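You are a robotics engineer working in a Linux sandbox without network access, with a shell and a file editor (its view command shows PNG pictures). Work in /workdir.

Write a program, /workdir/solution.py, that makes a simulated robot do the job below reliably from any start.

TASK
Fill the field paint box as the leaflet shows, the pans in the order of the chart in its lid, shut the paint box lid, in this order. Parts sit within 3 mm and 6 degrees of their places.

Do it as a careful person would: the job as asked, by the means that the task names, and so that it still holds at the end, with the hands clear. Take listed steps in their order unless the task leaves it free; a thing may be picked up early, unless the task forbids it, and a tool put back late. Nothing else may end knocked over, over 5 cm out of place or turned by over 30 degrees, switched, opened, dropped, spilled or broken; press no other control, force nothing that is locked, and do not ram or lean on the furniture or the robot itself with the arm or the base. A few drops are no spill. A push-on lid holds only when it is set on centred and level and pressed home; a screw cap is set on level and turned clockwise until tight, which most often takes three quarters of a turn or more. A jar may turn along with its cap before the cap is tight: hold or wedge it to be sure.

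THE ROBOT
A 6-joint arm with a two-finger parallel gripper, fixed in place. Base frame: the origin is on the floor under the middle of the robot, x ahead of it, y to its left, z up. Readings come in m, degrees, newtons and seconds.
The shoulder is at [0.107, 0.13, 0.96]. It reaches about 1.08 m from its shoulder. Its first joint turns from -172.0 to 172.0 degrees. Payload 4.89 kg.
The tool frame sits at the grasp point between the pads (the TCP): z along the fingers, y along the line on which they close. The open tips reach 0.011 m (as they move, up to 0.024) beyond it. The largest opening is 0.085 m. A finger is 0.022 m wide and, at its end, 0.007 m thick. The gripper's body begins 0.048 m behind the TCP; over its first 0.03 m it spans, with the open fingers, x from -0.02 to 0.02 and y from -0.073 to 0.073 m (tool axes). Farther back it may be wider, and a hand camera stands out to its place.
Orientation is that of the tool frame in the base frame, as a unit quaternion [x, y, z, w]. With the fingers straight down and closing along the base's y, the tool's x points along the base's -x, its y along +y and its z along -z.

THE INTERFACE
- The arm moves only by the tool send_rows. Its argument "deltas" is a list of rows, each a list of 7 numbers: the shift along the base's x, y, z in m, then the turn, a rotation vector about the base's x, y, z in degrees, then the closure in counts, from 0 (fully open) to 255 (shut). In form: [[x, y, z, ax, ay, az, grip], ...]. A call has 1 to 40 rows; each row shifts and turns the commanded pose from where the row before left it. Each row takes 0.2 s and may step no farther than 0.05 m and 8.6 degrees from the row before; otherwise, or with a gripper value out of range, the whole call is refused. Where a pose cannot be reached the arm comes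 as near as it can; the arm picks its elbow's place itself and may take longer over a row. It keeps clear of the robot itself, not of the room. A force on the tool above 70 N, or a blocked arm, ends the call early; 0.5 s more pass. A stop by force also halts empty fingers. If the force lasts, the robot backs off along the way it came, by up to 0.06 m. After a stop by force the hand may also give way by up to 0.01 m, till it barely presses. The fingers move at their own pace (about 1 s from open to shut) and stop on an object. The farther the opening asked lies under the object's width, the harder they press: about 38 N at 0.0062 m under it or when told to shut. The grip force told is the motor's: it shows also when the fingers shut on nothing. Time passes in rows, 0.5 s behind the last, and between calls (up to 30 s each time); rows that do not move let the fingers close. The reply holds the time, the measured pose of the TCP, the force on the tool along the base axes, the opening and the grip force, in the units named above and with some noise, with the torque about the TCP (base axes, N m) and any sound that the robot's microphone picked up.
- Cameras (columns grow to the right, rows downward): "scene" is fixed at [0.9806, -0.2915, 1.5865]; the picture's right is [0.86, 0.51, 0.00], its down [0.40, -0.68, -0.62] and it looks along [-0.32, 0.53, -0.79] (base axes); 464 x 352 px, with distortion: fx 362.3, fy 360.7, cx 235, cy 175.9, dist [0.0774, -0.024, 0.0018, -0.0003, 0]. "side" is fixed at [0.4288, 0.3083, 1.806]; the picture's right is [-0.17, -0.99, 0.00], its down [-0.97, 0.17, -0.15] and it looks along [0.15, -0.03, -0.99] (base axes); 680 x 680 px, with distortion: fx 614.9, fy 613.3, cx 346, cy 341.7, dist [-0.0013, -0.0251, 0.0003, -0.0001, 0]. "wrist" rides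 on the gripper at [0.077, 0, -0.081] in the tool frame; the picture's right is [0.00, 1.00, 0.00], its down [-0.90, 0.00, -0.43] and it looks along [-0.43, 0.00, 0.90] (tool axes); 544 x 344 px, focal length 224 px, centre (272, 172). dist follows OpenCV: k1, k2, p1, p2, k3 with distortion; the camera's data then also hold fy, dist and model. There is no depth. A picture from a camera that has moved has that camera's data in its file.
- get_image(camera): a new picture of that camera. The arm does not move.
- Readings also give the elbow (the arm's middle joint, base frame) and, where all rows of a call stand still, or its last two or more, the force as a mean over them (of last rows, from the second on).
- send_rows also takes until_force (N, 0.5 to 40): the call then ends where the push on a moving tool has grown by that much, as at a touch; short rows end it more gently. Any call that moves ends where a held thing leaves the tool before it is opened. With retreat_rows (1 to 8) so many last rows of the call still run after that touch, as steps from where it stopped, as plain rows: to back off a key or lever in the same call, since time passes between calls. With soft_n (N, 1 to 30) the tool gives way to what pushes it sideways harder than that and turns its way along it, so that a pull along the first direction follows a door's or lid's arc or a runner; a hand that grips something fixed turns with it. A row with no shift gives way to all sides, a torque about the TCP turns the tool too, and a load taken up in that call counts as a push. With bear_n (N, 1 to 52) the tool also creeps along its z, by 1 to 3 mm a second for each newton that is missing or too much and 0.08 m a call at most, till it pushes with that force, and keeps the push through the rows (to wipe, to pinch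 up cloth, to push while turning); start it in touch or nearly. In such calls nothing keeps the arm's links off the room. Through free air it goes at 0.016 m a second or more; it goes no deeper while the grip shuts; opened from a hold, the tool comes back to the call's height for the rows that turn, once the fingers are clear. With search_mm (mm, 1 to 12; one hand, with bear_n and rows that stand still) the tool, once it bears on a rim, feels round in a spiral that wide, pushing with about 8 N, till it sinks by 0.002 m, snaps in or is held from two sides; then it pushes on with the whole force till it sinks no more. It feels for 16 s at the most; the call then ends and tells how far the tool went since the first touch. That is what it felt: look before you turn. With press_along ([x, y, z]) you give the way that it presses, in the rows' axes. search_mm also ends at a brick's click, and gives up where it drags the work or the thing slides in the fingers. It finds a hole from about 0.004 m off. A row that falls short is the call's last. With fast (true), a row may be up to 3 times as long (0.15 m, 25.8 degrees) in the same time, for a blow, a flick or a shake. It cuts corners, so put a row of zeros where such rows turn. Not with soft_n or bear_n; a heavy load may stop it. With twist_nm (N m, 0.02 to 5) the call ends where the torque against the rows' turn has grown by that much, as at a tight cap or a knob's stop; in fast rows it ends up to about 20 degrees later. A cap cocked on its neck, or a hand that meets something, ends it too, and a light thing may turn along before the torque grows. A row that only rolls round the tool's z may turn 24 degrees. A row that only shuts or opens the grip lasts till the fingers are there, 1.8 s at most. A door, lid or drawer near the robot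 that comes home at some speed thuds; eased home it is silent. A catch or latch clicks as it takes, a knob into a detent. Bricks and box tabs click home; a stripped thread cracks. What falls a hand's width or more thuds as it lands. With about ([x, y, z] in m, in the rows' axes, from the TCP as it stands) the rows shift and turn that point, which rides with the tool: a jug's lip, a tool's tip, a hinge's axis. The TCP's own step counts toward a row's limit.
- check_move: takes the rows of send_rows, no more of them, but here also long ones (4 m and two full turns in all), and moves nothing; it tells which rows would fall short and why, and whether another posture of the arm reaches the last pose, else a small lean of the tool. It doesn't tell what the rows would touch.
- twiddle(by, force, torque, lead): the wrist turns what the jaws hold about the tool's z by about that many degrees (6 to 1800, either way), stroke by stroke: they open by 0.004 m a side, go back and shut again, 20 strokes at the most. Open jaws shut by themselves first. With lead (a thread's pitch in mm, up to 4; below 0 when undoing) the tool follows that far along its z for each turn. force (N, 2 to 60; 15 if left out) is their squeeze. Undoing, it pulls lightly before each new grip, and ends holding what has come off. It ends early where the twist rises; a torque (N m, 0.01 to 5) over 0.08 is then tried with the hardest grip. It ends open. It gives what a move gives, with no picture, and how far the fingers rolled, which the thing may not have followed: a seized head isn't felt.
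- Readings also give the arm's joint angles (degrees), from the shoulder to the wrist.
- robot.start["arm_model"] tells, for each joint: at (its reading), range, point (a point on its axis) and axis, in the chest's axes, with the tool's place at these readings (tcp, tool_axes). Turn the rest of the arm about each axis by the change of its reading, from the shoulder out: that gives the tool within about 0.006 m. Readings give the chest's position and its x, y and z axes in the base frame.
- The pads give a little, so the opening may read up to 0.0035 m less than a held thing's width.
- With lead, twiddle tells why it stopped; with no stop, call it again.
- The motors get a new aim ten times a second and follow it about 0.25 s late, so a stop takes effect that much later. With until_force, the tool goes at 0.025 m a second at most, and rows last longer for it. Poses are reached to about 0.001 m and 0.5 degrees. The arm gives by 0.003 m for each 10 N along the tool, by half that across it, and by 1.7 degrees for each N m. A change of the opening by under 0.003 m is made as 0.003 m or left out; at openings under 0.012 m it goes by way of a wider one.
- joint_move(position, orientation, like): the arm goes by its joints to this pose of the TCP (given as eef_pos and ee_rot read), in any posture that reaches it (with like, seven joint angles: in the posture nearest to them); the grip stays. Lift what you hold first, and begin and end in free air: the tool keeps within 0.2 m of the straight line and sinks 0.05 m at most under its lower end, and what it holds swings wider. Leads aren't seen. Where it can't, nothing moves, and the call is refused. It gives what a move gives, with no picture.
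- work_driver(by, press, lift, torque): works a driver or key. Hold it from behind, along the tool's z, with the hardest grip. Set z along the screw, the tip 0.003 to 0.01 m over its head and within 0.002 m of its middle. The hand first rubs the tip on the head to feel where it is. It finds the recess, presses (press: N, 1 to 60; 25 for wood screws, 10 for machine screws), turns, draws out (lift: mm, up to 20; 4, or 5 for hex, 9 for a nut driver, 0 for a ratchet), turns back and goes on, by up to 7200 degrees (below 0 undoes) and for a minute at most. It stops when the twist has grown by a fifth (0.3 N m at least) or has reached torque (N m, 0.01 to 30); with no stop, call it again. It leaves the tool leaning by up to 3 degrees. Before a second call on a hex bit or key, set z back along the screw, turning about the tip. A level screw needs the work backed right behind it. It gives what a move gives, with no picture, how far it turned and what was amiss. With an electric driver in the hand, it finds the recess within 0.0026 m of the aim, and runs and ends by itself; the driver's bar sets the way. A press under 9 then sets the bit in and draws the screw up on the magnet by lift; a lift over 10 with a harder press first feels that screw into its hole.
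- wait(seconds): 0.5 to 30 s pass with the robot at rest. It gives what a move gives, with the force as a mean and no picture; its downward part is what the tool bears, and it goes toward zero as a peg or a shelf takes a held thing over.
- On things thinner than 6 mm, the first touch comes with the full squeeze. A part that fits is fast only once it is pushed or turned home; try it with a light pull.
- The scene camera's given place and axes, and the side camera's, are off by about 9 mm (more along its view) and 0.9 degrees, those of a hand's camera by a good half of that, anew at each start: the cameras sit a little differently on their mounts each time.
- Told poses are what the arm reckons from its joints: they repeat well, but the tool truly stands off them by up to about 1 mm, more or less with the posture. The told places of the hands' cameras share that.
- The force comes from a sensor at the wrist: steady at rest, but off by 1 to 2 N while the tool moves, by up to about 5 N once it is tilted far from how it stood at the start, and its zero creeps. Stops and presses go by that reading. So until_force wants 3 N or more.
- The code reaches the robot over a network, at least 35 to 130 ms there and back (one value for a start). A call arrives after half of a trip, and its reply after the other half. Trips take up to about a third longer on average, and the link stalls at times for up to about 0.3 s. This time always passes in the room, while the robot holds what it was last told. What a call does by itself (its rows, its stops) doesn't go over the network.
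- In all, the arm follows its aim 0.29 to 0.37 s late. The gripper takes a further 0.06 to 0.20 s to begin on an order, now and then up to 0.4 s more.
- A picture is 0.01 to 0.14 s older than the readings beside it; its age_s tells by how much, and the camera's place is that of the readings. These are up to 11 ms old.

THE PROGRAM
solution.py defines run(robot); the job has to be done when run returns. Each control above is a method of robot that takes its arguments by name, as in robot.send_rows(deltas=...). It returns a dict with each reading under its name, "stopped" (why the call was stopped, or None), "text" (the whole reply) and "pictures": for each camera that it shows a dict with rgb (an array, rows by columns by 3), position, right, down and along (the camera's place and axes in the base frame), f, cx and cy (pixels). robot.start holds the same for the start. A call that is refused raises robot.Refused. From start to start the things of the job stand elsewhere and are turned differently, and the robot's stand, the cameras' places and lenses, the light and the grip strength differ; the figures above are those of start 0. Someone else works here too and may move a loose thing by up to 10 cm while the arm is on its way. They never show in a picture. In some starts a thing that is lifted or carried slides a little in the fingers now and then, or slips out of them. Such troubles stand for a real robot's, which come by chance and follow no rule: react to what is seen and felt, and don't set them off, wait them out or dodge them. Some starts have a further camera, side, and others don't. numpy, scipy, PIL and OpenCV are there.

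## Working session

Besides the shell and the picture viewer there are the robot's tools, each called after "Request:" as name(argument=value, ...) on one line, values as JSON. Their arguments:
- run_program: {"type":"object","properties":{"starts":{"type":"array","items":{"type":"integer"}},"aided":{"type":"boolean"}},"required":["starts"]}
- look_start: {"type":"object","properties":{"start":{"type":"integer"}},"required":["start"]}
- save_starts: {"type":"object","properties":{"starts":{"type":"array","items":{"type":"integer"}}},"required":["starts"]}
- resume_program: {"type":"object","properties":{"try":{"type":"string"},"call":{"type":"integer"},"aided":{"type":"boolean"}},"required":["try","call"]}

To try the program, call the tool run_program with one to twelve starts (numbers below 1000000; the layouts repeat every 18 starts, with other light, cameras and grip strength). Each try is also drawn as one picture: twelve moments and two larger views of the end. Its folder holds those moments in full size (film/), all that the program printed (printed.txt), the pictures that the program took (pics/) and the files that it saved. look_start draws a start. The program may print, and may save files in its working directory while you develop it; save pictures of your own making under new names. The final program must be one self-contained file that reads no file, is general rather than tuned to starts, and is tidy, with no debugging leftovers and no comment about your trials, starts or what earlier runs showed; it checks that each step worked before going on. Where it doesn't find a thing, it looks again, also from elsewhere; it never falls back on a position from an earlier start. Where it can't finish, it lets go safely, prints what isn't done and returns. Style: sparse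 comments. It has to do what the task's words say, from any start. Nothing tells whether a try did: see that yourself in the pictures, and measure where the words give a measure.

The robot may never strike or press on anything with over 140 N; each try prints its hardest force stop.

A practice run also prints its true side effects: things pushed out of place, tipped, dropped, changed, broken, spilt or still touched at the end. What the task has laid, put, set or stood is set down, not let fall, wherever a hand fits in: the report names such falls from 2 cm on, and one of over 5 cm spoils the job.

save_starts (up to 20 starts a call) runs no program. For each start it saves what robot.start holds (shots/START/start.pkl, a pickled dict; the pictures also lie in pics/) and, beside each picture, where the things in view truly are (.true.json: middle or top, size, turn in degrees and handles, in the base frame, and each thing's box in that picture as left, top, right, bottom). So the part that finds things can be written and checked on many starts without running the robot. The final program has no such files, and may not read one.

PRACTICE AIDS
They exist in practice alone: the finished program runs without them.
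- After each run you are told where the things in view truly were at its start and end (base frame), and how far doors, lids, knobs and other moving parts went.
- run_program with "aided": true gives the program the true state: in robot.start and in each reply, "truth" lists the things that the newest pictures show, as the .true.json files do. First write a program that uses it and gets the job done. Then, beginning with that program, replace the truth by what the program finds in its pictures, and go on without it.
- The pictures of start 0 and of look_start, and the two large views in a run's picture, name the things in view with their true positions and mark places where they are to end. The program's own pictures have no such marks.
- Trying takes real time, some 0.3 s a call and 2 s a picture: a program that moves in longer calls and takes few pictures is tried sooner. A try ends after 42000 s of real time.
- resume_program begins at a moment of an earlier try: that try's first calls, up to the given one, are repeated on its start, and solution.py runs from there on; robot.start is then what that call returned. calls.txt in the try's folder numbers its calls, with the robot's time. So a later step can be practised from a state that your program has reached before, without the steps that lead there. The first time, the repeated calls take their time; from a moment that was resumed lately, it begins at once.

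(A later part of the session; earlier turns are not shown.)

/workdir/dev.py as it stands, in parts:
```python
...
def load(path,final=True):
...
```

Request:
run_program(starts=[10,11,12,13,14,15,16], aided=true)

```text
start 10: the program ran to its end; ended at 1121 s after 515 calls; force stops 0; side effects: none; picture: runs/018_start10/film.png
truly, at the start (base frame, m): pan holder middle [0.472, 0.655, 0.768], turned -45.0 degrees; paint pan middle [0.342, 0.588, 0.757], turned 116.0 degrees; paint pan middle [0.728, 0.217, 0.757], turned -99.0 degrees; paint pan middle [0.406, 0.474, 0.757], turned -125.0 degrees; paint pan middle [0.675, 0.541, 0.757], turned -131.0 degrees; paint pan middle [0.796, 0.043, 0.746], turned -64.0 degrees; paint pan middle [0.245, 0.591, 0.753], turned -112.0 degrees; paint pan middle [0.78, 0.319, 0.757], turned -118.0 degrees; paint pan middle [0.29, 0.528, 0.757], turned -159.0 degrees; paint pan middle [0.453, 0.349, 0.757], turned 19.0 degrees; paint pan middle [0.362, 0.632, 0.757], turned -53.0 degrees; paint pan middle [0.842, 0.205, 0.755], turned -159.0 degrees; travel brush middle [0.825, 0.344, 0.762], turned -45.0 degrees; gouache tube middle [0.611, 0.186, 0.757], turned -130.0 degrees; small sponge middle [0.871, 0.262, 0.759], turned 53.0 degrees; water cup middle [0.431, 0.565, 0.76], turned -45.0 degrees
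truly, at the end (base frame, m): pan holder middle [0.546, 0.43, 0.764], turned -45.0 degrees; paint pan middle [0.521, 0.497, 0.764], turned 135.0 degrees; paint pan middle [0.539, 0.479, 0.764], turned -45.0 degrees; paint pan middle [0.558, 0.46, 0.764], turned -45.0 degrees; paint pan middle [0.576, 0.441, 0.764], turned -46.0 degrees; paint pan middle [0.594, 0.423, 0.764], turned -46.0 degrees; paint pan middle [0.612, 0.405, 0.764], turned 135.0 degrees; paint pan middle [0.478, 0.455, 0.764], turned -45.0 degrees; paint pan middle [0.497, 0.437, 0.764], turned -45.0 degrees; paint pan middle [0.533, 0.4, 0.764], turned -45.0 degrees; paint pan middle [0.552, 0.38, 0.764], turned -45.0 degrees; paint pan middle [0.57, 0.362, 0.764], turned 135.0 degrees; travel brush middle [0.481, 0.392, 0.761], turned -45.0 degrees; gouache tube middle [0.555, 0.319, 0.761], turned -45.0 degrees; small sponge middle [0.601, 0.333, 0.763], turned -45.0 degrees; water cup middle [0.642, 0.377, 0.764], turned -76.0 degrees
The box is filled and shut.
cpu 182 calls 515 views 133

start 11: the program ran to its end; ended at 1481 s after 679 calls; force stops 0; side effects: none; picture: runs/018_start11/film.png
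truly, at the start (base frame, m): pan holder middle [0.747, 0.48, 0.768], turned -90.0 degrees; paint pan middle [0.718, 0.607, 0.75], turned -106.0 degrees; paint pan middle [0.499, -0.012, 0.757], turned -62.0 degrees; paint pan middle [0.742, 0.121, 0.757], turned 18.0 degrees; paint pan middle [0.514, 0.11, 0.757], turned -136.0 degrees; paint pan middle [0.559, -0.108, 0.752], turned -168.0 degrees; paint pan middle [0.617, 0.63, 0.746], turned -2.0 degrees; paint pan middle [0.618, 0.024, 0.757], turned 5.0 degrees; paint pan middle [0.512, 0.476, 0.757], turned -172.0 degrees; paint pan middle [0.798, 0.27, 0.757], turned 10.0 degrees; paint pan middle [0.515, 0.355, 0.757], turned 50.0 degrees; paint pan middle [0.609, 0.572, 0.757], turned 138.0 degrees; paint pan middle [0.847, -0.046, 0.75], turned 176.0 degrees; travel brush middle [0.777, 0.01, 0.762], turned -90.0 degrees; gouache tube middle [0.653, 0.015, 0.757], turned -90.0 degrees; small sponge middle [0.73, -0.073, 0.759], turned 88.0 degrees
truly, at the end (base frame, m): pan holder middle [0.64, 0.268, 0.764], turned -90.0 degrees; paint pan middle [0.67, 0.334, 0.764], turned -90.0 degrees; paint pan middle [0.67, 0.307, 0.764], turned -90.0 degrees; paint pan middle [0.67, 0.282, 0.764], turned 90.0 degrees; paint pan middle [0.67, 0.255, 0.764], turned -90.0 degrees; paint pan middle [0.67, 0.229, 0.764], turned -90.0 degrees; paint pan middle [0.67, 0.203, 0.764], turned -90.0 degrees; paint pan middle [0.61, 0.334, 0.764], turned 90.0 degrees; paint pan middle [0.61, 0.308, 0.764], turned -92.0 degrees; paint pan middle [0.61, 0.281, 0.764], turned 90.0 degrees; paint pan middle [0.61, 0.256, 0.764], turned 90.0 degrees; paint pan middle [0.61, 0.23, 0.764], turned 90.0 degrees; paint pan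 middle [0.61, 0.203, 0.764], turned -90.0 degrees; travel brush middle [0.567, 0.288, 0.761], turned -90.0 degrees; gouache tube middle [0.568, 0.183, 0.761], turned -91.0 degrees; small sponge middle [0.61, 0.162, 0.763], turned 90.0 degrees
The box is filled and shut.
cpu 204 calls 679 views 164

start 12: the program ran to its end; ended at 1221 s after 597 calls; force stops 0; side effects: none; picture: runs/018_start12/film.png
truly, at the start (base frame, m): pan holder middle [0.507, 0.62, 0.768], turned -45.0 degrees; paint pan middle [0.334, 0.575, 0.757], turned -34.0 degrees; paint pan middle [0.832, 0.294, 0.757], turned 51.0 degrees; paint pan middle [0.45, 0.472, 0.757], turned -45.0 degrees; paint pan middle [0.744, 0.472, 0.757], turned -103.0 degrees; paint pan middle [0.971, 0.29, 0.746], turned -135.0 degrees; paint pan middle [0.302, 0.51, 0.757], turned 172.0 degrees; paint pan middle [0.919, 0.346, 0.746], turned 53.0 degrees; paint pan middle [0.359, 0.465, 0.757], turned -45.0 degrees; paint pan middle [0.553, 0.243, 0.757], turned 133.0 degrees; paint pan middle [0.651, 0.575, 0.757], turned -133.0 degrees; paint pan middle [0.375, 0.721, 0.746], turned -169.0 degrees; paint pan middle [0.823, 0.115, 0.755], turned -93.0 degrees; travel brush middle [0.861, 0.309, 0.762], turned -45.0 degrees; gouache tube middle [0.801, 0.223, 0.757], turned -61.0 degrees; small sponge middle [0.902, 0.196, 0.759], turned -125.0 degrees
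truly, at the end (base frame, m): pan holder middle [0.582, 0.395, 0.764], turned -45.0 degrees; paint pan middle [0.556, 0.462, 0.764], turned -45.0 degrees; paint pan middle [0.575, 0.444, 0.764], turned 135.0 degrees; paint pan middle [0.594, 0.426, 0.764], turned -45.0 degrees; paint pan middle [0.612, 0.406, 0.764], turned -46.0 degrees; paint pan middle [0.63, 0.388, 0.764], turned -45.0 degrees; paint pan middle [0.649, 0.37, 0.764], turned 135.0 degrees; paint pan middle [0.515, 0.42, 0.764], turned 135.0 degrees; paint pan middle [0.533, 0.401, 0.764], turned -46.0 degrees; paint pan middle [0.552, 0.383, 0.764], turned 135.0 degrees; paint pan middle [0.57, 0.365, 0.764], turned -45.0 degrees; paint pan middle [0.589, 0.346, 0.764], turned 134.0 degrees; paint pan middle [0.606, 0.327, 0.764], turned -45.0 degrees; travel brush middle [0.516, 0.358, 0.761], turned -45.0 degrees; gouache tube middle [0.59, 0.283, 0.761], turned -46.0 degrees; small sponge middle [0.636, 0.298, 0.763], turned 135.0 degrees
The box is filled and shut.
cpu 201 calls 597 views 150

start 13: the program ran to its end; ended at 1270 s after 623 calls; force stops 0; side effects: none; picture: runs/018_start13/film.png
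truly, at the start (base frame, m): pan holder middle [0.542, 0.514, 0.768], turned -45.0 degrees; paint pan middle [0.42, 0.57, 0.75], turned -68.0 degrees; paint pan middle [0.771, 0.079, 0.757], turned -104.0 degrees; paint pan middle [0.479, 0.354, 0.757], turned 109.0 degrees; paint pan middle [0.582, 0.141, 0.757], turned -28.0 degrees; paint pan middle [0.817, -0.121, 0.746], turned -175.0 degrees; paint pan middle [0.255, 0.489, 0.746], turned -148.0 degrees; paint pan middle [0.902, 0.26, 0.757], turned 83.0 degrees; paint pan middle [0.392, 0.34, 0.757], turned 103.0 degrees; paint pan middle [0.845, 0.279, 0.757], turned 121.0 degrees; paint pan middle [0.43, 0.291, 0.757], turned 66.0 degrees; paint pan middle [0.302, 0.515, 0.746], turned 86.0 degrees; paint pan middle [0.779, 0.003, 0.757], turned -65.0 degrees; travel brush middle [0.896, 0.203, 0.762], turned -45.0 degrees; gouache tube middle [0.826, 0.149, 0.757], turned 84.0 degrees; small sponge middle [0.856, -0.042, 0.748], turned -9.0 degrees
truly, at the end (base frame, m): pan holder middle [0.616, 0.289, 0.764], turned -45.0 degrees; paint pan middle [0.591, 0.356, 0.764], turned -45.0 degrees; paint pan middle [0.609, 0.337, 0.764], turned -45.0 degrees; paint pan middle [0.628, 0.319, 0.764], turned 136.0 degrees; paint pan middle [0.647, 0.301, 0.764], turned -45.0 degrees; paint pan middle [0.666, 0.283, 0.764], turned 135.0 degrees; paint pan middle [0.684, 0.265, 0.764], turned 136.0 degrees; paint pan middle [0.549, 0.313, 0.764], turned 135.0 degrees; paint pan middle [0.568, 0.295, 0.764], turned 136.0 degrees; paint pan middle [0.585, 0.277, 0.764], turned 136.0 degrees; paint pan middle [0.604, 0.258, 0.764], turned 136.0 degrees; paint pan middle [0.623, 0.24, 0.764], turned -45.0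 degrees; paint pan middle [0.642, 0.222, 0.764], turned -44.0 degrees; travel brush middle [0.551, 0.251, 0.761], turned -45.0 degrees; gouache tube middle [0.626, 0.176, 0.761], turned -46.0 degrees; small sponge middle [0.67, 0.192, 0.763], turned -45.0 degrees
The box is filled and shut.
cpu 202 calls 623 views 165

start 14: the program ran to its end; ended at 1282 s after 638 calls; force stops 0; side effects: none; picture: runs/018_start14/film.png
truly, at the start (base frame, m): pan holder middle [0.578, 0.549, 0.768], turned -45.0 degrees; paint pan middle [0.454, 0.536, 0.757], turned -110.0 degrees; paint pan middle [0.874, 0.238, 0.757], turned -38.0 degrees; paint pan middle [0.69, 0.506, 0.757], turned 56.0 degrees; paint pan middle [0.7, 0.115, 0.757], turned -2.0 degrees; paint pan middle [1.05, 0.177, 0.746], turned -45.0 degrees; paint pan middle [0.336, 0.507, 0.746], turned 133.0 degrees; paint pan middle [0.804, 0.118, 0.757], turned -45.0 degrees; paint pan middle [0.472, 0.382, 0.757], turned 43.0 degrees; paint pan middle [0.856, 0.358, 0.757], turned 100.0 degrees; paint pan middle [0.518, 0.279, 0.757], turned -5.0 degrees; paint pan middle [0.382, 0.572, 0.746], turned -102.0 degrees; paint pan middle [1.017, 0.253, 0.746], turned 113.0 degrees; travel brush middle [0.931, 0.238, 0.762], turned -45.0 degrees; gouache tube middle [0.822, 0.187, 0.757], turned 85.0 degrees; small sponge middle [0.894, 0.014, 0.748], turned 153.0 degrees
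truly, at the end (base frame, m): pan holder middle [0.652, 0.324, 0.764], turned -45.0 degrees; paint pan middle [0.627, 0.391, 0.764], turned -45.0 degrees; paint pan middle [0.646, 0.373, 0.764], turned 135.0 degrees; paint pan middle [0.665, 0.354, 0.764], turned 135.0 degrees; paint pan middle [0.683, 0.335, 0.764], turned -45.0 degrees; paint pan middle [0.701, 0.317, 0.764], turned -45.0 degrees; paint pan middle [0.719, 0.298, 0.764], turned 135.0 degrees; paint pan middle [0.585, 0.349, 0.764], turned -45.0 degrees; paint pan middle [0.604, 0.33, 0.764], turned 135.0 degrees; paint pan middle [0.622, 0.312, 0.764], turned 135.0 degrees; paint pan middle [0.64, 0.293, 0.764], turned -46.0 degrees; paint pan middle [0.659, 0.274, 0.764], turned 135.0 degrees; paint pan middle [0.678, 0.256, 0.764], turned -45.0 degrees; travel brush middle [0.586, 0.287, 0.761], turned -45.0 degrees; gouache tube middle [0.661, 0.212, 0.761], turned -46.0 degrees; small sponge middle [0.707, 0.226, 0.763], turned 135.0 degrees
The box is filled and shut.
cpu 214 calls 638 views 162

start 15: the program ran to its end; ended at 1226 s after 586 calls; force stops 0; side effects: none; picture: runs/018_start15/film.png
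truly, at the start (base frame, m): pan holder middle [0.401, 0.585, 0.768], turned -45.0 degrees; paint pan middle [0.286, 0.462, 0.757], turned 102.0 degrees; paint pan middle [0.547, 0.058, 0.753], turned 135.0 degrees; paint pan middle [0.375, 0.286, 0.757], turned 141.0 degrees; paint pan middle [0.671, 0.295, 0.757], turned -19.0 degrees; paint pan middle [0.704, 0.017, 0.746], turned -176.0 degrees; paint pan middle [0.174, 0.501, 0.757], turned -128.0 degrees; paint pan middle [0.708, 0.264, 0.757], turned -48.0 degrees; paint pan middle [0.252, 0.429, 0.757], turned -45.0 degrees; paint pan middle [0.697, 0.454, 0.746], turned -159.0 degrees; paint pan middle [0.547, 0.571, 0.751], turned 27.0 degrees; paint pan middle [0.224, 0.555, 0.757], turned 28.0 degrees; paint pan middle [0.611, 0.021, 0.757], turned 97.0 degrees; travel brush middle [0.754, 0.274, 0.762], turned -45.0 degrees; gouache tube middle [0.658, 0.249, 0.757], turned -45.0 degrees; small sponge middle [0.708, 0.144, 0.759], turned 69.0 degrees
truly, at the end (base frame, m): pan holder middle [0.475, 0.36, 0.764], turned -45.0 degrees; paint pan middle [0.45, 0.427, 0.764], turned 135.0 degrees; paint pan middle [0.468, 0.408, 0.764], turned -45.0 degrees; paint pan middle [0.487, 0.39, 0.764], turned 135.0 degrees; paint pan middle [0.505, 0.371, 0.764], turned -45.0 degrees; paint pan middle [0.524, 0.353, 0.764], turned 134.0 degrees; paint pan middle [0.542, 0.335, 0.764], turned 135.0 degrees; paint pan middle [0.407, 0.384, 0.764], turned -45.0 degrees; paint pan middle [0.426, 0.366, 0.764], turned -45.0 degrees; paint pan middle [0.444, 0.347, 0.764], turned -45.0 degrees; paint pan middle [0.462, 0.329, 0.764], turned -45.0 degrees; paint pan middle [0.481, 0.311, 0.764], turned -45.0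 degrees; paint pan middle [0.5, 0.292, 0.764], turned 135.0 degrees; travel brush middle [0.409, 0.322, 0.761], turned -45.0 degrees; gouache tube middle [0.484, 0.247, 0.761], turned -45.0 degrees; small sponge middle [0.528, 0.263, 0.763], turned 135.0 degrees
The box is filled and shut.
cpu 199 calls 586 views 152

start 16: the program ran to its end; ended at 1209 s after 601 calls; force stops 0; side effects: none; picture: runs/018_start16/film.png
truly, at the start (base frame, m): pan holder middle [0.507, 0.62, 0.768], turned -45.0 degrees; paint pan middle [0.357, 0.669, 0.746], turned 42.0 degrees; paint pan middle [0.684, 0.139, 0.757], turned -45.0 degrees; paint pan middle [0.444, 0.444, 0.757], turned -157.0 degrees; paint pan middle [0.775, 0.386, 0.757], turned -33.0 degrees; paint pan middle [0.858, 0.169, 0.757], turned 22.0 degrees; paint pan middle [0.292, 0.534, 0.757], turned 54.0 degrees; paint pan middle [0.621, 0.118, 0.752], turned -38.0 degrees; paint pan middle [0.359, 0.465, 0.757], turned -45.0 degrees; paint pan middle [0.639, 0.197, 0.757], turned -135.0 degrees; paint pan middle [0.611, 0.567, 0.757], turned -110.0 degrees; paint pan middle [0.366, 0.523, 0.757], turned -89.0 degrees; paint pan middle [0.849, 0.069, 0.746], turned 167.0 degrees; travel brush middle [0.861, 0.309, 0.762], turned -45.0 degrees; gouache tube middle [0.729, 0.226, 0.757], turned 20.0 degrees; small sponge middle [0.943, 0.309, 0.757], turned -95.0 degrees
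truly, at the end (base frame, m): pan holder middle [0.581, 0.395, 0.764], turned -45.0 degrees; paint pan middle [0.556, 0.462, 0.764], turned 135.0 degrees; paint pan middle [0.575, 0.443, 0.764], turned -45.0 degrees; paint pan middle [0.594, 0.425, 0.764], turned -45.0 degrees; paint pan middle [0.612, 0.407, 0.764], turned -45.0 degrees; paint pan middle [0.63, 0.388, 0.764], turned -45.0 degrees; paint pan middle [0.649, 0.371, 0.764], turned -45.0 degrees; paint pan middle [0.514, 0.42, 0.764], turned -45.0 degrees; paint pan middle [0.533, 0.401, 0.764], turned -45.0 degrees; paint pan middle [0.551, 0.382, 0.764], turned -44.0 degrees; paint pan middle [0.589, 0.346, 0.764], turned 135.0 degrees; paint pan middle [0.607, 0.328, 0.764], turned 135.0 degrees; travel brush middle [0.516, 0.358, 0.761], turned -46.0 degrees; gouache tube middle [0.59, 0.284, 0.761], turned -45.0 degrees; small sponge middle [0.636, 0.299, 0.763], turned 135.0 degrees; water cup middle [0.677, 0.342, 0.764], turned -153.0 degrees
The box is filled and shut.
cpu 160 calls 601 views 146
```

```bash
cd /workdir; timeout 250 python rep.py 018; timeout 250 python verdict.py 018; grep -H nudge runs/018_start*/log.txt | cut -c6-
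```

```text
--- 018_start10 The box is filled and shut. | cpu 182 calls 515 views 133
   looks 19 | [-1.5 0.2 -0.1] [1.7 -0.2 -0.2] [0.5 -1.0 0.0] [-1.2 0.1 -0.0] | lid ('-0.06', '27.65', True) ['[0.6 0.1 0.1] [-0.1 -0.1 -0.0]']
--- 018_start11 The box is filled and shut. | cpu 204 calls 679 views 164
   looks 27 | [1.1 0.2 0.2] [0.2 0.2 0.1] [1.0 -1.0 0.0] [0.1 -0.1 0.3] | lid ('0.56', '25.25', True) ['[0.0 -0.4 0.3] [-0.1 0.1 0.0]']
     c115 v37 pan0: it is not where it was
     v49 pan0 slid
--- 018_start12 The box is filled and shut. | cpu 201 calls 597 views 150
   looks 22 | [0.1 0.4 -0.1] [1.8 -0.6 -0.0] [1.0 -0.4 0.0] [-0.3 -0.4 0.3] | lid ('0.95', '13.61', True) ['[-0.5 0.5 -0.0] [-0.2 -0.2 -0.0]']
     v27 pan0 slid
--- 018_start13 The box is filled and shut. | cpu 202 calls 623 views 165
   looks 25 | [0.2 0.4 -0.2] [0.8 -0.2 -0.3] [0.5 -0.7 0.0] [0.2 -0.1 -0.1] | lid ('0.09', '17.89', True) ['[0.3 0.0 0.6] [-0.1 0.0 0.1]']
     v38 pan0 slid
     c130 v42 pan0: it sits badly in the fingers
     v43 pan0 slid
     c132 v43 pan0: in recover it sits badly in the fingers
     c154 v49 pan0: the fingers met something
     v71 pan2 slid
     c256 v76 pan3: it could not be lifted
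     v162 final water cup None 0.00 [0.2 0.4 -0.2] False
--- 018_start14 The box is filled and shut. | cpu 214 calls 638 views 162
   looks 26 | [1.5 0.3 -0.2] [2.7 -0.3 -0.0] [0.0 0.1 -0.0] [-0.4 -0.5 0.6] | lid ('0.41', '13.47', True) ['[-0.1 -0.5 0.1] [-0.1 -0.1 -0.0]']
     c85 v31 pan1: it is not where it was
     c361 v100 pan9: a move was cut short (stopped in row 10: the hel
     v155 final sponge None 1.00 [2.7 -0.3 -0.0] False
--- 018_start15 The box is filled and shut. | cpu 199 calls 586 views 152
   looks 22 | [1.1 -0.5 0.2] [-0.0 -0.1 0.1] [0.5 -0.7 0.0] [-0.4 -0.2 0.2] | lid ('0.45', '26.29', True) ['[0.1 0.4 -0.1] [-0.2 -0.1 -0.0]']
     c474 v130 sponge: it could not be lifted
--- 018_start16 The box is filled and shut. | cpu 160 calls 601 views 146
   looks 21 | [0.5 1.1 -0.5] [1.2 0.3 -0.4] [0.5 -0.2 0.0] [-1.2 0.0 -0.1] | lid ('0.35', '24.38', True) ['[-0.2 0.1 0.6] [-0.2 -0.1 0.1]']
10  holder [-0.7 -0.6] z13.0 0 cup [-2.4  0.4] z13.0 0 sponge [-0.3  0.5] z12.0 0 brush [ 0.2 -0.2] z10.0 0 tube [-1.6 -0.2] z10.0 0 | pans 12 max [ 1.1  1.  13.   1.   0. ]
11  holder [-0.1  0.6] z13.0 0 sponge [-0.5  0.7] z12.0 0 brush [0.6 0.1] z10.0 0 tube [-0.9  0.1] z10.0 -1 | pans 12 max [ 1.2  1.  13.   2.   0. ]
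12  holder [-0.7  0.8] z13.0 0 sponge [ 0.4 -0.2] z12.0 0 brush [0.9 0.5] z10.0 0 tube [-0.9  0.5] z10.0 -1 | pans 12 max [ 1.1  1.  13.   1.   0. ]
13  holder [-0.7  0.8] z13.0 0 sponge [-0.3  0.5] z12.0 0 brush [0.9 0.5] z10.0 0 tube [0.5 0.5] z10.0 -1 | pans 12 max [ 1.  1. 13.  1.  0.]
14  holder [0.  0.1] z13.0 0 sponge [ 0.4 -0.2] z12.0 0 brush [-0.5  0.5] z10.0 0 tube [-1.6 -0.2] z10.0 -1 | pans 12 max [ 1.1  1.  13.   1.   0. ]
15  holder [-0.7 -0.6] z13.0 0 sponge [-1.  -0.2] z12.0 0 brush [ 0.2 -0.2] z10.0 0 tube [-0.9 -0.9] z10.0 0 | pans 12 max [ 0.4  1.1 13.   1.   0. ]
16  holder [0.  0.1] z13.0 0 cup [-2.4  0.4] z13.0 0 sponge [-0.3  0.5] z12.0 0 brush [ 0.2 -0.2] z10.0 -1 tube [-2.3  0.5] z10.0 0 | pans 12 max [ 1.1  1.1 13.   1.   0. ]
018_start11/log.txt:c653 v160 nudge [-1.5 -0.1 0.4] [1.5 0.0 0.0] -0.43 [-0.4 0.2 4.0]
018_start12/log.txt:c574 v146 nudge [-1.5 -0.4 0.5] [1.5 0.0 0.0] -0.81 [-0.4 0.1 1.4]
018_start13/log.txt:c595 v159 nudge [-2.7 0.2 0.0] [2.7 0.0 0.0] -1.10 [0.9 -0.2 2.3]
018_start14/log.txt:c591 v152 nudge [-3.3 -0.6 0.8] [3.3 0.0 0.0] -0.90 [-0.1 -0.3 3.7]
018_start15/log.txt:c560 v148 nudge [-1.6 -0.4 0.2] [1.6 0.0 0.0] -1.25 [-1.8 -0.7 5.0]
018_start16/log.txt:c534 v135 nudge [2.0 0.5 0.0] [-2.0 -0.0 -0.0] 0.19 [-0.1 0.1 3.1]
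018_start16/log.txt:c575 v142 nudge [-1.7 0.2 0.1] [1.7 0.0 0.0] -0.58 [-0.5 -0.4 5.1]
```

```bash
cd /workdir && cat src/p3_vision.py src/p4_find.py; cat devsrc/rec.py
```

```text
# ---------------------------------------------------------------- pictures

GRID_STEP, GRID_HEIGHT = 1.25, 6.0
GRID = np.stack(np.meshgrid(np.arange(-530, 520, GRID_STEP), np.arange(-220, 420, GRID_STEP), 0), -1)[:, :, 0]


def sample(image, pixels):
    return cv2.remap(image, np.float32(pixels), None, cv2.INTER_LINEAR, borderMode=cv2.BORDER_REPLICATE)


class Rig:
    """What all views share: the work frame, the camera's pose on the tool and the light's colour."""

    def __init__(self, mount):
        self.work, self.mount, self.light = np.eye(4), mount, np.ones(3, np.float32)


def told_pose(picture):
    u, _, v = np.linalg.svd([picture["right"], picture["down"], picture["along"]])
    return frame(1000 * np.asarray(picture["position"]), *(u @ v))


class View:
    """A picture of the hand camera; tool is the TCP's pose in the base frame."""

    def __init__(self, picture, rig, tool, gap):
        self.rig, self.tool, self.gap, self.rgb = rig, tool, gap, picture["rgb"]
        self.linear = cv2.GaussianBlur(255 * (np.float32(self.rgb) / 255) ** 2.2, (0, 0), 0.6)
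        self.focal = picture["f"]
        self.centre = np.array([picture["cx"], picture["cy"]]) - 0.5
        self.update()

    def update(self):
        r, g, b = np.moveaxis(self.linear / self.rig.light, 2, 0)
        self.channels = {"white": np.minimum(np.minimum(r, g), b), "warm": r,
                         "yellow": 100 + 100 * (g - b) / (g + b + 1), "red": 100 + 100 * (r - g) / (r + g + 1)}
        self.blind = self.cover(finger_blocks(self.gap) + HAND_BODY[:1], inv(self.rig.mount), 0.8)

    def cover(self, blocks, to_camera=None, grow=0.0):
        """A mask of the pixels that these blocks take up."""
        to_camera = inv(self.pose) if to_camera is None else to_camera
        mask = np.zeros(self.rgb.shape[:2], np.uint8)
        for block in blocks:
            points = apply(to_camera, block.grown(grow).skin(max(block.half) / 2))
            points = points[points[:, 2] > 10]
            if len(points):
                cv2.fillConvexPoly(mask, cv2.convexHull(np.int32(self.pixels(points).round())), 1)
        return mask

    @property
    def pose(self):
        return inv(self.rig.work) @ self.tool @ self.rig.mount

    @property
    def eye(self):
        return self.pose[:3, 3]

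    def pixels(self, points):
        """Where points, given in the camera's frame, lie in the picture."""
        return points[..., :2] / np.maximum(points[..., 2:], 1.0) * self.focal + self.centre

    def project(self, points):
        return self.pixels(apply(inv(self.pose), points))

    def rays(self, pixels):
        p = (np.asarray(pixels, float).reshape(-1, 2) - self.centre) / self.focal
        return np.column_stack([p, np.ones(len(p))]) @ self.pose[:3, :3].T

    def on_level(self, pixels, z):
        rays = self.rays(pixels)
        return self.eye + rays * (z - self.eye[2]) / rays[:, 2:]

    def shows(self, pixels, fingers=True, margin=3):
        height, width = self.blind.shape
        u, v = np.moveaxis(pixels, -1, 0)
        inside = (u > margin) & (v > margin) & (u < width - 1 - margin) & (v < height - 1 - margin)
        if fingers:
            inside &= self.blind[np.int32(v * inside + 0.5), np.int32(u * inside + 0.5)] == 0
        return inside

    def sees(self, points, blocks=()):
        points = np.asarray(points, float).reshape(-1, 3)
        seen = self.shows(self.project(points))
        for block in blocks:
            seen &= ~block.hides(points, self.eye)
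        return seen

    def colours(self, points):
        """The colours at these points, as under white light."""
        return sample(self.linear, self.project(np.reshape(points, (-1, 1, 3))))[:, 0] / self.rig.light

    def from_above(self, z, screens):
        """The channels, redrawn on the grid at that height; nan where it is not seen."""
        points = apply(inv(self.pose), GRID + z * Z)
        at = self.pixels(points)
        hidden = sample(self.blind | self.cover(screens, grow=2), at) > 0
        seen = self.shows(at, False) & ~hidden & (points[..., 2] > 30) & (points[..., 2] < 520)
        return {name: np.where(seen, sample(c, at), np.nan) for name, c in self.channels.items()}


class Sighting:
    """A shape's edges as matched in one view, for a pose in the camera's frame."""

    def __init__(self, view, shape, T, reach, blocks=(), fingers=True):
        points, eye = shape.points, inv(T)[:3, 3]
        at = view.pixels(apply(T, points))
        keep = view.shows(at, fingers, reach + 2)
        keep &= (unit(eye - points) * shape.normal).sum(1) > 0.12
        for block in [*shape.blocks, *blocks]:
            keep[keep] = ~block.hides(points[keep], eye)
        self.view, self.play, self.points, at = view, shape.play, points[keep], at[keep]
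        along = unit(view.pixels(apply(T, self.points + 0.1 * shape.along[keep])) - at)
        out = view.pixels(apply(T, self.points + 0.1 * shape.out[keep])) - at
        self.normal = unit(out - along * (out * along).sum(1, keepdims=True))

        steps = np.arange(-reach - 1, reach + 1.01, 0.5)
        line = at[:, None] + steps[:, None] * self.normal[:, None]
        profile = line[..., 0]
        if len(at):
            profile = sum(sample(view.channels[shape.channel], line + k * along[:, None]) for k in (-1, 0, 1)) / 3
        slope = profile[:, :-2] - profile[:, 2:]
        slope = np.where(shape.signed[keep, None], slope, abs(slope))
        left, middle, right = slope[:, :-2], slope[:, 1:-1], slope[:, 2:]
        steps = steps[2:-2]
        merit = np.where((middle >= left) & (middle > right), np.sqrt(np.maximum(middle, 0)), 0)
        best = np.arange(len(at)), (merit * np.exp(-0.5 * (steps / reach) ** 2)).argmax(1)
        bend = np.maximum(2 * middle[best] - left[best] - right[best], 1e-6)
        offset = steps[best[1]] + np.clip(0.25 * (right[best] - left[best]) / bend, -0.5, 0.5)
        contrast = merit[best] ** 2 / (profile.mean(1) + 4)
        self.weight = np.clip((contrast - 0.015) / 0.06, 0, 1)
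        if shape.swells:
            offset -= np.clip(offset @ self.weight / (self.weight.sum() + 1), 0, 1.2)
        self.target = at + offset[:, None] * self.normal

    def errors(self, T):
        return ((self.view.pixels(apply(T, self.points)) - self.target) * self.normal).sum(1)

    def agrees(self, T):
        return self.weight * (abs(self.errors(T)) < self.play)


def align(place, items, slack, reaches=(5, 3, 2)):
    """Find the values x for which shapes, posed by place(x), lie on their edges.

    items holds the other arguments of a Sighting for each of these poses; slack
    is how far each value may be from 0. Also gives how well each item agrees.
    """
    slack = np.asarray(slack, float)
    x = np.zeros(len(slack))
    for reach in reaches:
        sightings = [Sighting(item[0], item[1], T, reach, *item[2:]) for item, T in zip(items, place(x))]

        def errors(values):
            return np.concatenate([s.errors(T) for s, T in zip(sightings, place(values))])

        weight, r = np.concatenate([s.weight for s in sightings]), errors(x)
        J = np.column_stack([(errors(x + 1e-3 * d) - r) / 1e-3 for d in np.eye(len(x))])
        step = np.zeros(len(x))
        for scale in np.geomspace(reach / 2, max(0.3, reach / 8), 6):
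            w = weight / (1 + ((r + J @ step) / scale) ** 2) / scale
            step = -np.linalg.solve((J.T * w) @ J + np.diag(slack ** -2), (J.T * w) @ r + x / slack ** 2)
        x += step
    return x, [s.agrees(T) for s, T in zip(sightings, place(x))]


def share(agreements, least=12):
    """The part of the visible edge points that was found in place."""
    return sum(a.sum() for a in agreements) / max(least, sum(len(a) for a in agreements))



# ---------------------------------------------------------------- finding things

def patches(view, smallest=18, largest=14000):
    """The four-cornered areas of even colour, as corners in the picture."""
    smooth = cv2.GaussianBlur(np.float32(view.rgb), (0, 0), 0.7)
    slope = np.sqrt(sum((cv2.Sobel(smooth, -1, *d, scale=0.125) ** 2).sum(2) for d in ((1, 0), (0, 1))))
    quads = []
    for level in (4, 6.5, 10, 16):
        seeds = cv2.connectedComponents(np.uint8(slope < level), connectivity=4)[1]
        seeds[np.bincount(seeds.ravel())[seeds] < 5] = 0
        labels = cv2.watershed(np.uint8(smooth), seeds)
        areas = np.bincount(np.maximum(labels, 0).ravel())
        for label, box in enumerate(ndimage.find_objects(np.maximum(labels, 0)), 1):
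            if not smallest < areas[label] < largest:
                continue
            v, u = np.nonzero(labels[box] == label)
            inside = np.column_stack([u + box[1].start, v + box[0].start])
            hull = cv2.convexHull(np.float32(inside))
            if len(hull) < 4 or not view.shows(inside.mean(0)):
                continue
            quad = cv2.approxPolyN(hull, 4).reshape(-1, 2).astype(float)
            if len(quad) == 4 and areas[label] > 0.8 * cv2.contourArea(np.float32(quad)):
                if not any(norm(quad[:, None] - q, axis=2).min(1).max() < 2 for q in quads):
                    quads.append(quad)
    return np.reshape(quads, (-1, 4, 2))


def spot_box(view):
    """The box's pose, from the grid of swatches in its open lid, or None."""
    quads = patches(view, 50)
    if len(quads) < 8:
        return None
    centres, sizes = quads.mean(1), np.sqrt([cv2.contourArea(q) for q in np.float32(quads)])
    colours = view.rgb[tuple(np.int32(centres[:, ::-1].T))].astype(float)
    vivid = np.flatnonzero(np.ptp(colours, axis=1) > 0.4 * colours.max(1))
    swatches, rays, camera = apply(lid_pose(LID_OPEN), SWATCHES), view.rays(centres), inv(view.pose)
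    downs = rays / -rays[:, 2:]

    def match(T, size):
        off = norm(view.project(apply(T, swatches))[:, None] - centres, axis=2) / size
        off[:, abs(np.log(sizes / size)) > 0.55] = 9
        return off.min(1), off.argmin(1)

    guesses = []
    for a, b in itertools.permutations(vivid, 2):
        apart = norm(centres[a] - centres[b]) / sizes[a]
        if 0.6 < apart < 2 and 0.75 < sizes[a] / sizes[b] < 1.3 and max(rays[[a, b], 2]) < -0.1:
            step = downs[b] - downs[a]
            depth = SWATCH_PITCH / norm(step)
            for k in (0, 1, 2, 3, 4, 6, 7, 8, 9, 10) if 120 < depth < 700 else ():
                T = flat(*view.eye + depth * downs[a], bearing(step)) @ shift(*-swatches[k])
                guesses.append((np.exp(-(match(T, sizes[a])[0] / 0.45) ** 2).sum(), T, sizes[a]))
    best, box, tried = 0.45, None, []
    for _, T, size in sorted(guesses, key=lambda g: -g[0])[:8]:
        for _ in range(2):
            off, which = match(T, size)
            near, goal = swatches[off < 0.5], centres[which[off < 0.5]]
            if len(near) > 3:
                T = T @ flat(*least_squares(lambda x: (view.project(apply(T @ flat(*x), near)) - goal).ravel(),
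                                            np.zeros(4), loss="soft_l1", max_nfev=12).x)
        for guess in (T @ shift(k * SWATCH_PITCH) for k in range(-2, 3)):
            if all(norm(guess[:3, 3] - p) > 4 for p in tried):
                tried.append(guess[:3, 3])
                x, found = align(lambda x: [camera @ guess @ flat(*x) @ lid_pose(LID_OPEN)], [(view, LID)],
                                 [9, 9, 9, 4], (3, 2))
                merit = (5 * found[0] - 4).sum() / len(LID.points)
                if merit > best:
                    best, box = merit, guess @ flat(*x)
    return box


def calibrate(rig, views):
    """Fit the camera's mount and the work frame to views of the box; gives the lid's angle."""
    slack = np.array([8, 8, 8, 1, 1, 1, 20, 20, 20, 3, 3])
    boxes = [(v, T) for v, T in zip(views, map(spot_box, views)) if T is not None]
    if len(boxes) < 3:
        raise Trouble("the chart was not seen from enough sides")
    middle = np.median([T[:3, 3] for _, T in boxes], axis=0)
    spotted = [(v, v.project(apply(T @ lid_pose(LID_OPEN), SWATCHES))) for v, T in boxes
               if norm(T[:3, 3] - middle) < 26]

    def poses(x, angle):
        box = [inv(twist(x[:6])) @ inv(v.pose) @ flat(*x[6:10]) for v in views]
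        return box + [T @ lid_pose(angle + x[10]) for T in box]

    def adopt(x):
        rig.mount, rig.work = rig.mount @ twist(x[:6]), rig.work @ flat(*x[6:10])

    def errors(x):
        lids = dict(zip(views, poses(x, LID_OPEN)[len(views):]))
        return np.concatenate([(v.pixels(apply(lids[v], SWATCHES)) - at).ravel() for v, at in spotted] + [x / slack])

    x = least_squares(errors, np.zeros(11), loss="soft_l1").x
    adopt(x)
    angle = LID_OPEN + x[10]
    paper = apply(lid_pose(angle), CHART_PAPER)
    tones = np.vstack([v.colours(paper[v.sees(paper)]) for v, _ in spotted])
    tones = tones[tones.min(1) > np.percentile(tones.min(1), 60)]
    rig.light = rig.light * np.median(tones / tones[:, 1:2], axis=0)
    for reaches in ((4, 3, 2), (2, 2)):
        for v in views:
            v.update()
        x, found = align(lambda x: poses(x, angle), [(v, s) for s in (BOX, LID) for v in views], slack, reaches)
        adopt(x)
        angle += x[10]
    if share(found[len(views):]) < 0.6:
        raise Trouble("the views of the box do not agree")
    return angle


def is_neutral(colour):
    return colour.max() < 1.35 * colour.min() + 1


def tone_of(colour, white, veil):
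    """Hue and brightness, free of the light. veil evens out the gloss of the paint."""
    r, g, b = np.log(colour / white + veil)
    return np.array([r - g, b - g, 0.2 * (r + g + b)])


def read_chart(views, lid):
    middle, paper = Block(np.eye(4), (8, 12, 0)).skin(4), apply(lid, CHART_PAPER)
    tones = []
    for points in (apply(lid, s + middle) for s in SWATCHES):
        seen = [tone_of(np.median(v.colours(points), 0), np.percentile(v.colours(paper[v.sees(paper)]), 80), 0.07)
                for v in views if v.sees(points).all()]
        if not seen:
            raise Trouble("the chart could not be read")
        tones.append(np.median(seen, 0))
    return np.array(tones)


def blobs(mask, lengths, widths, opening=3):
    """Level poses, x along the longer side, of the mask's patches that have about this size."""
    mask = cv2.morphologyEx(np.uint8(mask), cv2.MORPH_CLOSE, np.ones((3, 3)))
    size = int(opening / GRID_STEP) | 1
    mask = cv2.morphologyEx(mask, cv2.MORPH_OPEN, cv2.getStructuringElement(cv2.MORPH_ELLIPSE, (size, size)))
    for contour in cv2.findContours(mask, cv2.RETR_EXTERNAL, cv2.CHAIN_APPROX_SIMPLE)[0]:
        centre, sides, yaw = cv2.minAreaRect(np.float32(GRID[contour[:, 0, 1], contour[:, 0, 0], :2]))
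        if lengths[0] < max(sides) < lengths[1] and widths[0] < min(sides) < widths[1]:
            yield np.array([*centre, GRID_HEIGHT]), yaw + 90 * (sides[1] > sides[0])


def face_poses(view, quad, half, z):
    """Poses, with their misfit, of a rectangle at about that height which would show as this quad."""
    corners = view.on_level(quad, z)
    centre = corners.mean(0)
    ray, distance = unit(centre - view.eye), norm(centre - view.eye)
    rays = view.rays(quad)
    square_on = rays * (distance / (rays @ ray))[:, None]
    for k in (0, 1):
        axes = np.roll([(-1, 1, 1, -1), (-1, -1, 1, 1)], k, 1) / 4
        sides, level = axes @ square_on, axes @ corners
        grow = (1 + 0.7 * distance / view.focal / norm(sides, axis=1)) / half
        sides, level = sides * grow[:, None], level * grow[:, None]
        misfit = abs(np.linalg.svd(level, compute_uv=False) - 1).max()
        if misfit < 0.22:
            yield misfit, flat(*centre, bearing(level[1]) - 90)
        u, s, _ = np.linalg.svd(sides)
        if 0.82 < s[0] < 1.18 and s[1] > 0.4 * s[0] and misfit > 0.05:
            for sign in (-1, 1):
                x, y = unit(sides / s[0] + sign * np.sqrt(1 - (s[1] / s[0]) ** 2) * u[:, 1:] * ray)
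                y *= -np.sign(np.cross(x, y) @ ray)
                if 10 < between(np.cross(x, y), Z) < 58:
                    yield 0.15 + abs(s[0] - 1), frame(centre, x, y, np.cross(x, y))


def find(kind, views, screens, levels, masked, known, hints, plausible):
    """The things of a kind that the views show, surest first, apart from the known ones."""
    found = []
    for view in views:
        top = view.from_above(GRID_HEIGHT, [*screens, *masked])
        for thing in [*kind.guesses(view, top, levels), *(kind(t.T) for t in hints if type(t) is kind)]:
            ray = unit(thing.at - view.eye)
            if any(norm(np.cross(t.at - thing.at, ray)) < 6 for t in known):
                continue
            if any(t.fit > 0.9 and t.seen > 1 and t.level and norm(np.cross(t.at - thing.at, ray)) < 14 for t in found):
                continue
            if thing.refine([view], screens).fit > kind.sure - 0.15:
                thing.refine(views, screens).rest_on(levels(thing.at), views, screens)
                supported = min(levels(thing.at)) - 6 < thing.lowest < max(levels(thing.at)) + 11
                if thing.fit > kind.sure and supported and plausible(thing) and thing.check(views, screens):
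                    found.append(thing)
    things = []
    for thing in sorted(found, key=lambda t: -t.merit):
        if all(norm(thing.at - t.at) > 16 for t in things) and all(norm(thing.at - t.at) > 8 for t in known):
            things.append(thing)
    return things


# ---- dev recorder
import pickle as _pickle, time as _time, traceback as _tb
np.set_printoptions(precision=2, suppress=True, linewidth=170)
_LOG = {"calls": [], "views": [], "tag": "", "lines": []}
_look = Arm.look


def _fmt(a):
    if isinstance(a, (float, np.floating)):
        return f"{a:.2f}"
    if isinstance(a, np.ndarray):
        return "[" + " ".join(f"{x:.1f}" for x in a.ravel()) + "]"
    if isinstance(a, (tuple, list)):
        return "(" + " ".join(map(_fmt, a)) + ")"
    return str(a)


def log(*a):
    _LOG["lines"].append(f"c{len(_LOG['calls'])} v{len(_LOG['views']) - 1} " + " ".join(map(_fmt, a)))


def _look_and_keep(self):
    v = _look(self)
    v.index = len(_LOG["views"])
    b = _LOG.get("bench")
    _LOG["views"].append(dict(call=len(_LOG["calls"]) - 1, tool=v.tool, gap=v.gap, tag=_LOG["tag"],
                              work=self.rig.work, mount=self.rig.mount, light=self.rig.light,
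                              state=b and dict(box=b.box, lid_angle=b.lid_angle, chart=b.chart,
                                               mat=(b.mat.T, b.mat.half), leaflet=(b.leaflet.T, b.leaflet.half),
                                               fixtures=[(f.T, f.half) for f in b.fixtures],
                                               things=[(type(t).__name__, dict(t.__dict__)) for t in b.things])))
    _LOG["rig"] = self.rig
    return v


Arm.look = _look_and_keep
_bench_init = Bench.__init__


def _keep_bench(self, arm):
    _bench_init(self, arm)
    _LOG["bench"] = self


Bench.__init__ = _keep_bench


class _Recorder:
    def __init__(self, robot):
        self._robot, self.start, self.Refused = robot, robot.start, robot.Refused
        _LOG["start"] = robot.start

    def __getattr__(self, name):
        def call(**kw):
            reply = getattr(self._robot, name)(**kw)
            keep = dict(reply)
            if name != "get_image":
                keep["pictures"] = {}
            _LOG["calls"].append((name, kw, keep))
            return reply
        return call


_run = run


def run(robot):
    t = _time.process_time()
    try:
        _run(_Recorder(robot))
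    except Exception:
        print(_tb.format_exc()[-900:])
    finally:
        rig = _LOG.pop("rig", None)
        _LOG.pop("bench", None)
        if rig:
            _LOG["work"], _LOG["mount"], _LOG["light"] = rig.work, rig.mount, rig.light
        _pickle.dump(_LOG, open("log.pkl", "wb"))
        open("log.txt", "w").write("\n".join(_LOG["lines"]) + "\n")
        print("cpu", round(_time.process_time() - t), "calls", len(_LOG["calls"]), "views", len(_LOG["views"]))
```

```bash
cd /workdir && python - <<'E'
import json,glob
for f in sorted(glob.glob('shots/10/pics/*.true.json')):
    d=json.load(open(f)); print(f,list(d.keys()),{k:v for k,v in d.items() if k!='things'}); print([t for t in d['things'] if 'pan' not in t['name'] or 'holder' in t['name']][:5])
E
for s in 10 16; do grep -A16 "== water cup" runs/018_start$s/log.txt | head -17 | grep -v "track holder" | cut -c1-140; grep "final water" runs/018_start$s/log.txt; done
```

```text
shots/10/pics/000_scene.true.json ['time_s', 'things'] {'time_s': 0.0}
[{'name': 'pan holder', 'centre': [0.472, 0.655, 0.768], 'size': [0.162, 0.116, 0.018], 'yaw': -45.0, 'tilt': 0, 'foot_top_z': [0.759, 0.777], 'box': [206, 119, 258, 150]}, {'name': 'travel brush', 'centre': [0.825, 0.344, 0.762], 'size': [0.11, 0.011, 0.011], 'yaw': -45.0, 'tilt': 0, 'foot_top_z': [0.756, 0.767], 'box': [342, 188, 380, 211]}, {'name': 'gouache tube', 'centre': [0.611, 0.186, 0.757], 'size': [0.071, 0.017, 0.014], 'yaw': -130.0, 'tilt': 3, 'foot_top_z': [0.748, 0.765], 'box': [269, 232, 293, 252]}, {'name': 'small sponge', 'centre': [0.871, 0.262, 0.759], 'size': [0.034, 0.044, 0.017], 'yaw': 53.0, 'tilt': 0, 'foot_top_z': [0.751, 0.768], 'box': [374, 214, 397, 233]}, {'name': 'water cup', 'centre': [0.431, 0.565, 0.76], 'size': [0.037, 0.036, 0.018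], 'yaw': -45.0, 'tilt': 0, 'foot_top_z': [0.751, 0.769], 'box': [214, 143, 225, 154]}]
shots/10/pics/000_side.true.json ['time_s', 'things'] {'time_s': 0.0}
[{'name': 'pan holder', 'centre': [0.472, 0.655, 0.768], 'size': [0.162, 0.116, 0.018], 'yaw': -45.0, 'tilt': 0, 'foot_top_z': [0.759, 0.777], 'box': [178, 241, 280, 318]}, {'name': 'travel brush', 'centre': [0.825, 0.344, 0.762], 'size': [0.11, 0.011, 0.011], 'yaw': -45.0, 'tilt': 0, 'foot_top_z': [0.756, 0.767], 'box': [467, 292, 531, 307]}, {'name': 'gouache tube', 'centre': [0.611, 0.186, 0.757], 'size': [0.071, 0.017, 0.014], 'yaw': -130.0, 'tilt': 3, 'foot_top_z': [0.748, 0.765], 'box': [454, 427, 464, 470]}, {'name': 'small sponge', 'centre': [0.871, 0.262, 0.759], 'size': [0.034, 0.044, 0.017], 'yaw': 53.0, 'tilt': 0, 'foot_top_z': [0.751, 0.768], 'box': [535, 311, 564, 332]}, {'name': 'water cup', 'centre': [0.431, 0.565, 0.76], 'size': [0.037, 0.036, 0.018], 'yaw': -45.0, 'tilt': 0, 'foot_top_z': [0.751, 0.769], 'box': [229, 323, 252, 345]}]
shots/10/pics/000_wrist.true.json ['time_s', 'things'] {'time_s': 0.0}
[{'name': 'pan holder', 'centre': [0.472, 0.655, 0.768], 'size': [0.162, 0.116, 0.018], 'yaw': -45.0, 'tilt': 0, 'foot_top_z': [0.759, 0.777], 'box': [341, 173, 424, 239]}, {'name': 'travel brush', 'centre': [0.825, 0.344, 0.762], 'size': [0.11, 0.011, 0.011], 'yaw': -45.0, 'tilt': 0, 'foot_top_z': [0.756, 0.767], 'box': [244, 294, 271, 313]}, {'name': 'gouache tube', 'centre': [0.611, 0.186, 0.757], 'size': [0.071, 0.017, 0.014], 'yaw': -130.0, 'tilt': 3, 'foot_top_z': [0.748, 0.765], 'box': [184, 242, 209, 258]}, {'name': 'small sponge', 'centre': [0.871, 0.262, 0.759], 'size': [0.034, 0.044, 0.017], 'yaw': 53.0, 'tilt': 0, 'foot_top_z': [0.751, 0.768], 'box': [223, 305, 239, 319]}, {'name': 'water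 cup', 'centre': [0.431, 0.565, 0.76], 'size': [0.037, 0.036, 0.018], 'yaw': -45.0, 'tilt': 0, 'foot_top_z': [0.751, 0.769], 'box': [339, 186, 356, 203]}]
c396 v108 == water cup None (None [-199.9 26.0 9.0] 0.64 2 True 0.00)
c396 v108 plan water cup None 0.00 36 52 False
c398 v109 pregrasp 0.60 [-0.7 0.5 0.0] [0.0 -0.0 -0.0]
c401 v109 gripped 36.00 16.90 [0.8 0.2 0.4] 36 36
c402 v110 held 0.47 [-2.2 0.1 0.0] [-0.0 -0.0 0.0] 36.00 16.90
c402 v110 held 0.45 [-0.6 0.1 0.6] [-0.9 -0.7 -0.0] 36.00 16.90
c403 v110 drop 0.57 0.30 [0.2 0.0 0.0]
c405 v111 held 0.68 [0.3 -0.1 1.5] [-0.2 -3.5 0.0] 36.00 16.80
c405 v111 track box [-0.2 0.2 -0.3 0.0 -0.0 -0.1] 0.86 0.84 (152 70)
c405 v111 drop 0.58 0.30 [0.2 0.0 0.0]
c413 v111 down False [0.4 -0.5 0.8] [0.1 0.2 0.2] 11.02
c417 v112 track box [0.0 -0.4 -0.1 0.0 -0.0 0.0] 0.90 0.85 (175 79)
c417 v112 verify 0.82 [-1.7 0.3 0.1] (1.67 1.07)
c421 v114 == sponge None (None [326.2 124.2 8.5] 0.95 2 True 0.00)
c421 v114 plan sponge None 0.00 44 60 False
c497 v132 final water cup None 0.53 [-1.5 0.2 -0.1] True
c430 v114 == water cup None (None [-284.6 49.5 8.3] 0.75 2 False 3.57)
c430 v114 plan water cup None 3.57 36 52 False
c432 v115 pregrasp 1.00 [-0.1 0.0 0.3] [-0.6 -1.1 -0.6]
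c435 v115 gripped 35.20 17.20 [0.0 -0.1 0.4] 36 36
c436 v116 held 0.91 [0.2 -0.0 0.0] [-0.0 0.0 -0.0] 35.20 17.20
c436 v116 held 0.96 [-0.2 0.0 0.6] [-0.1 0.4 0.0] 35.20 17.20
c437 v116 drop 1.00 0.30 [-0.9 1.0 -0.0]
c439 v117 held 0.72 [-0.3 0.0 0.3] [-0.4 -0.3 0.0] 35.20 16.80
c439 v117 track box [-0.2 0.0 0.0 0.0 -0.0 -0.0] 0.83 0.90 (155 63)
c439 v117 drop 1.00 0.30 [-0.9 1.0 -0.0]
c445 v117 down False [-0.0 -0.4 0.5] [-0.4 0.3 0.7] 10.60
c449 v118 track box [0.1 0.1 -0.2 0.0 -0.0 0.0] 0.85 0.86 (179 69)
c449 v118 verify 0.82 [-1.3 0.1 0.1] (1.30 0.66)
c453 v120 == sponge None (None [292.6 209.0 5.3] 0.94 2 False 21.25)
c453 v120 plan sponge None 19.91 34.00 50.00 [290.0 50.0 8.5]
c584 v145 final water cup None 0.40 [0.5 1.1 -0.5] True
```

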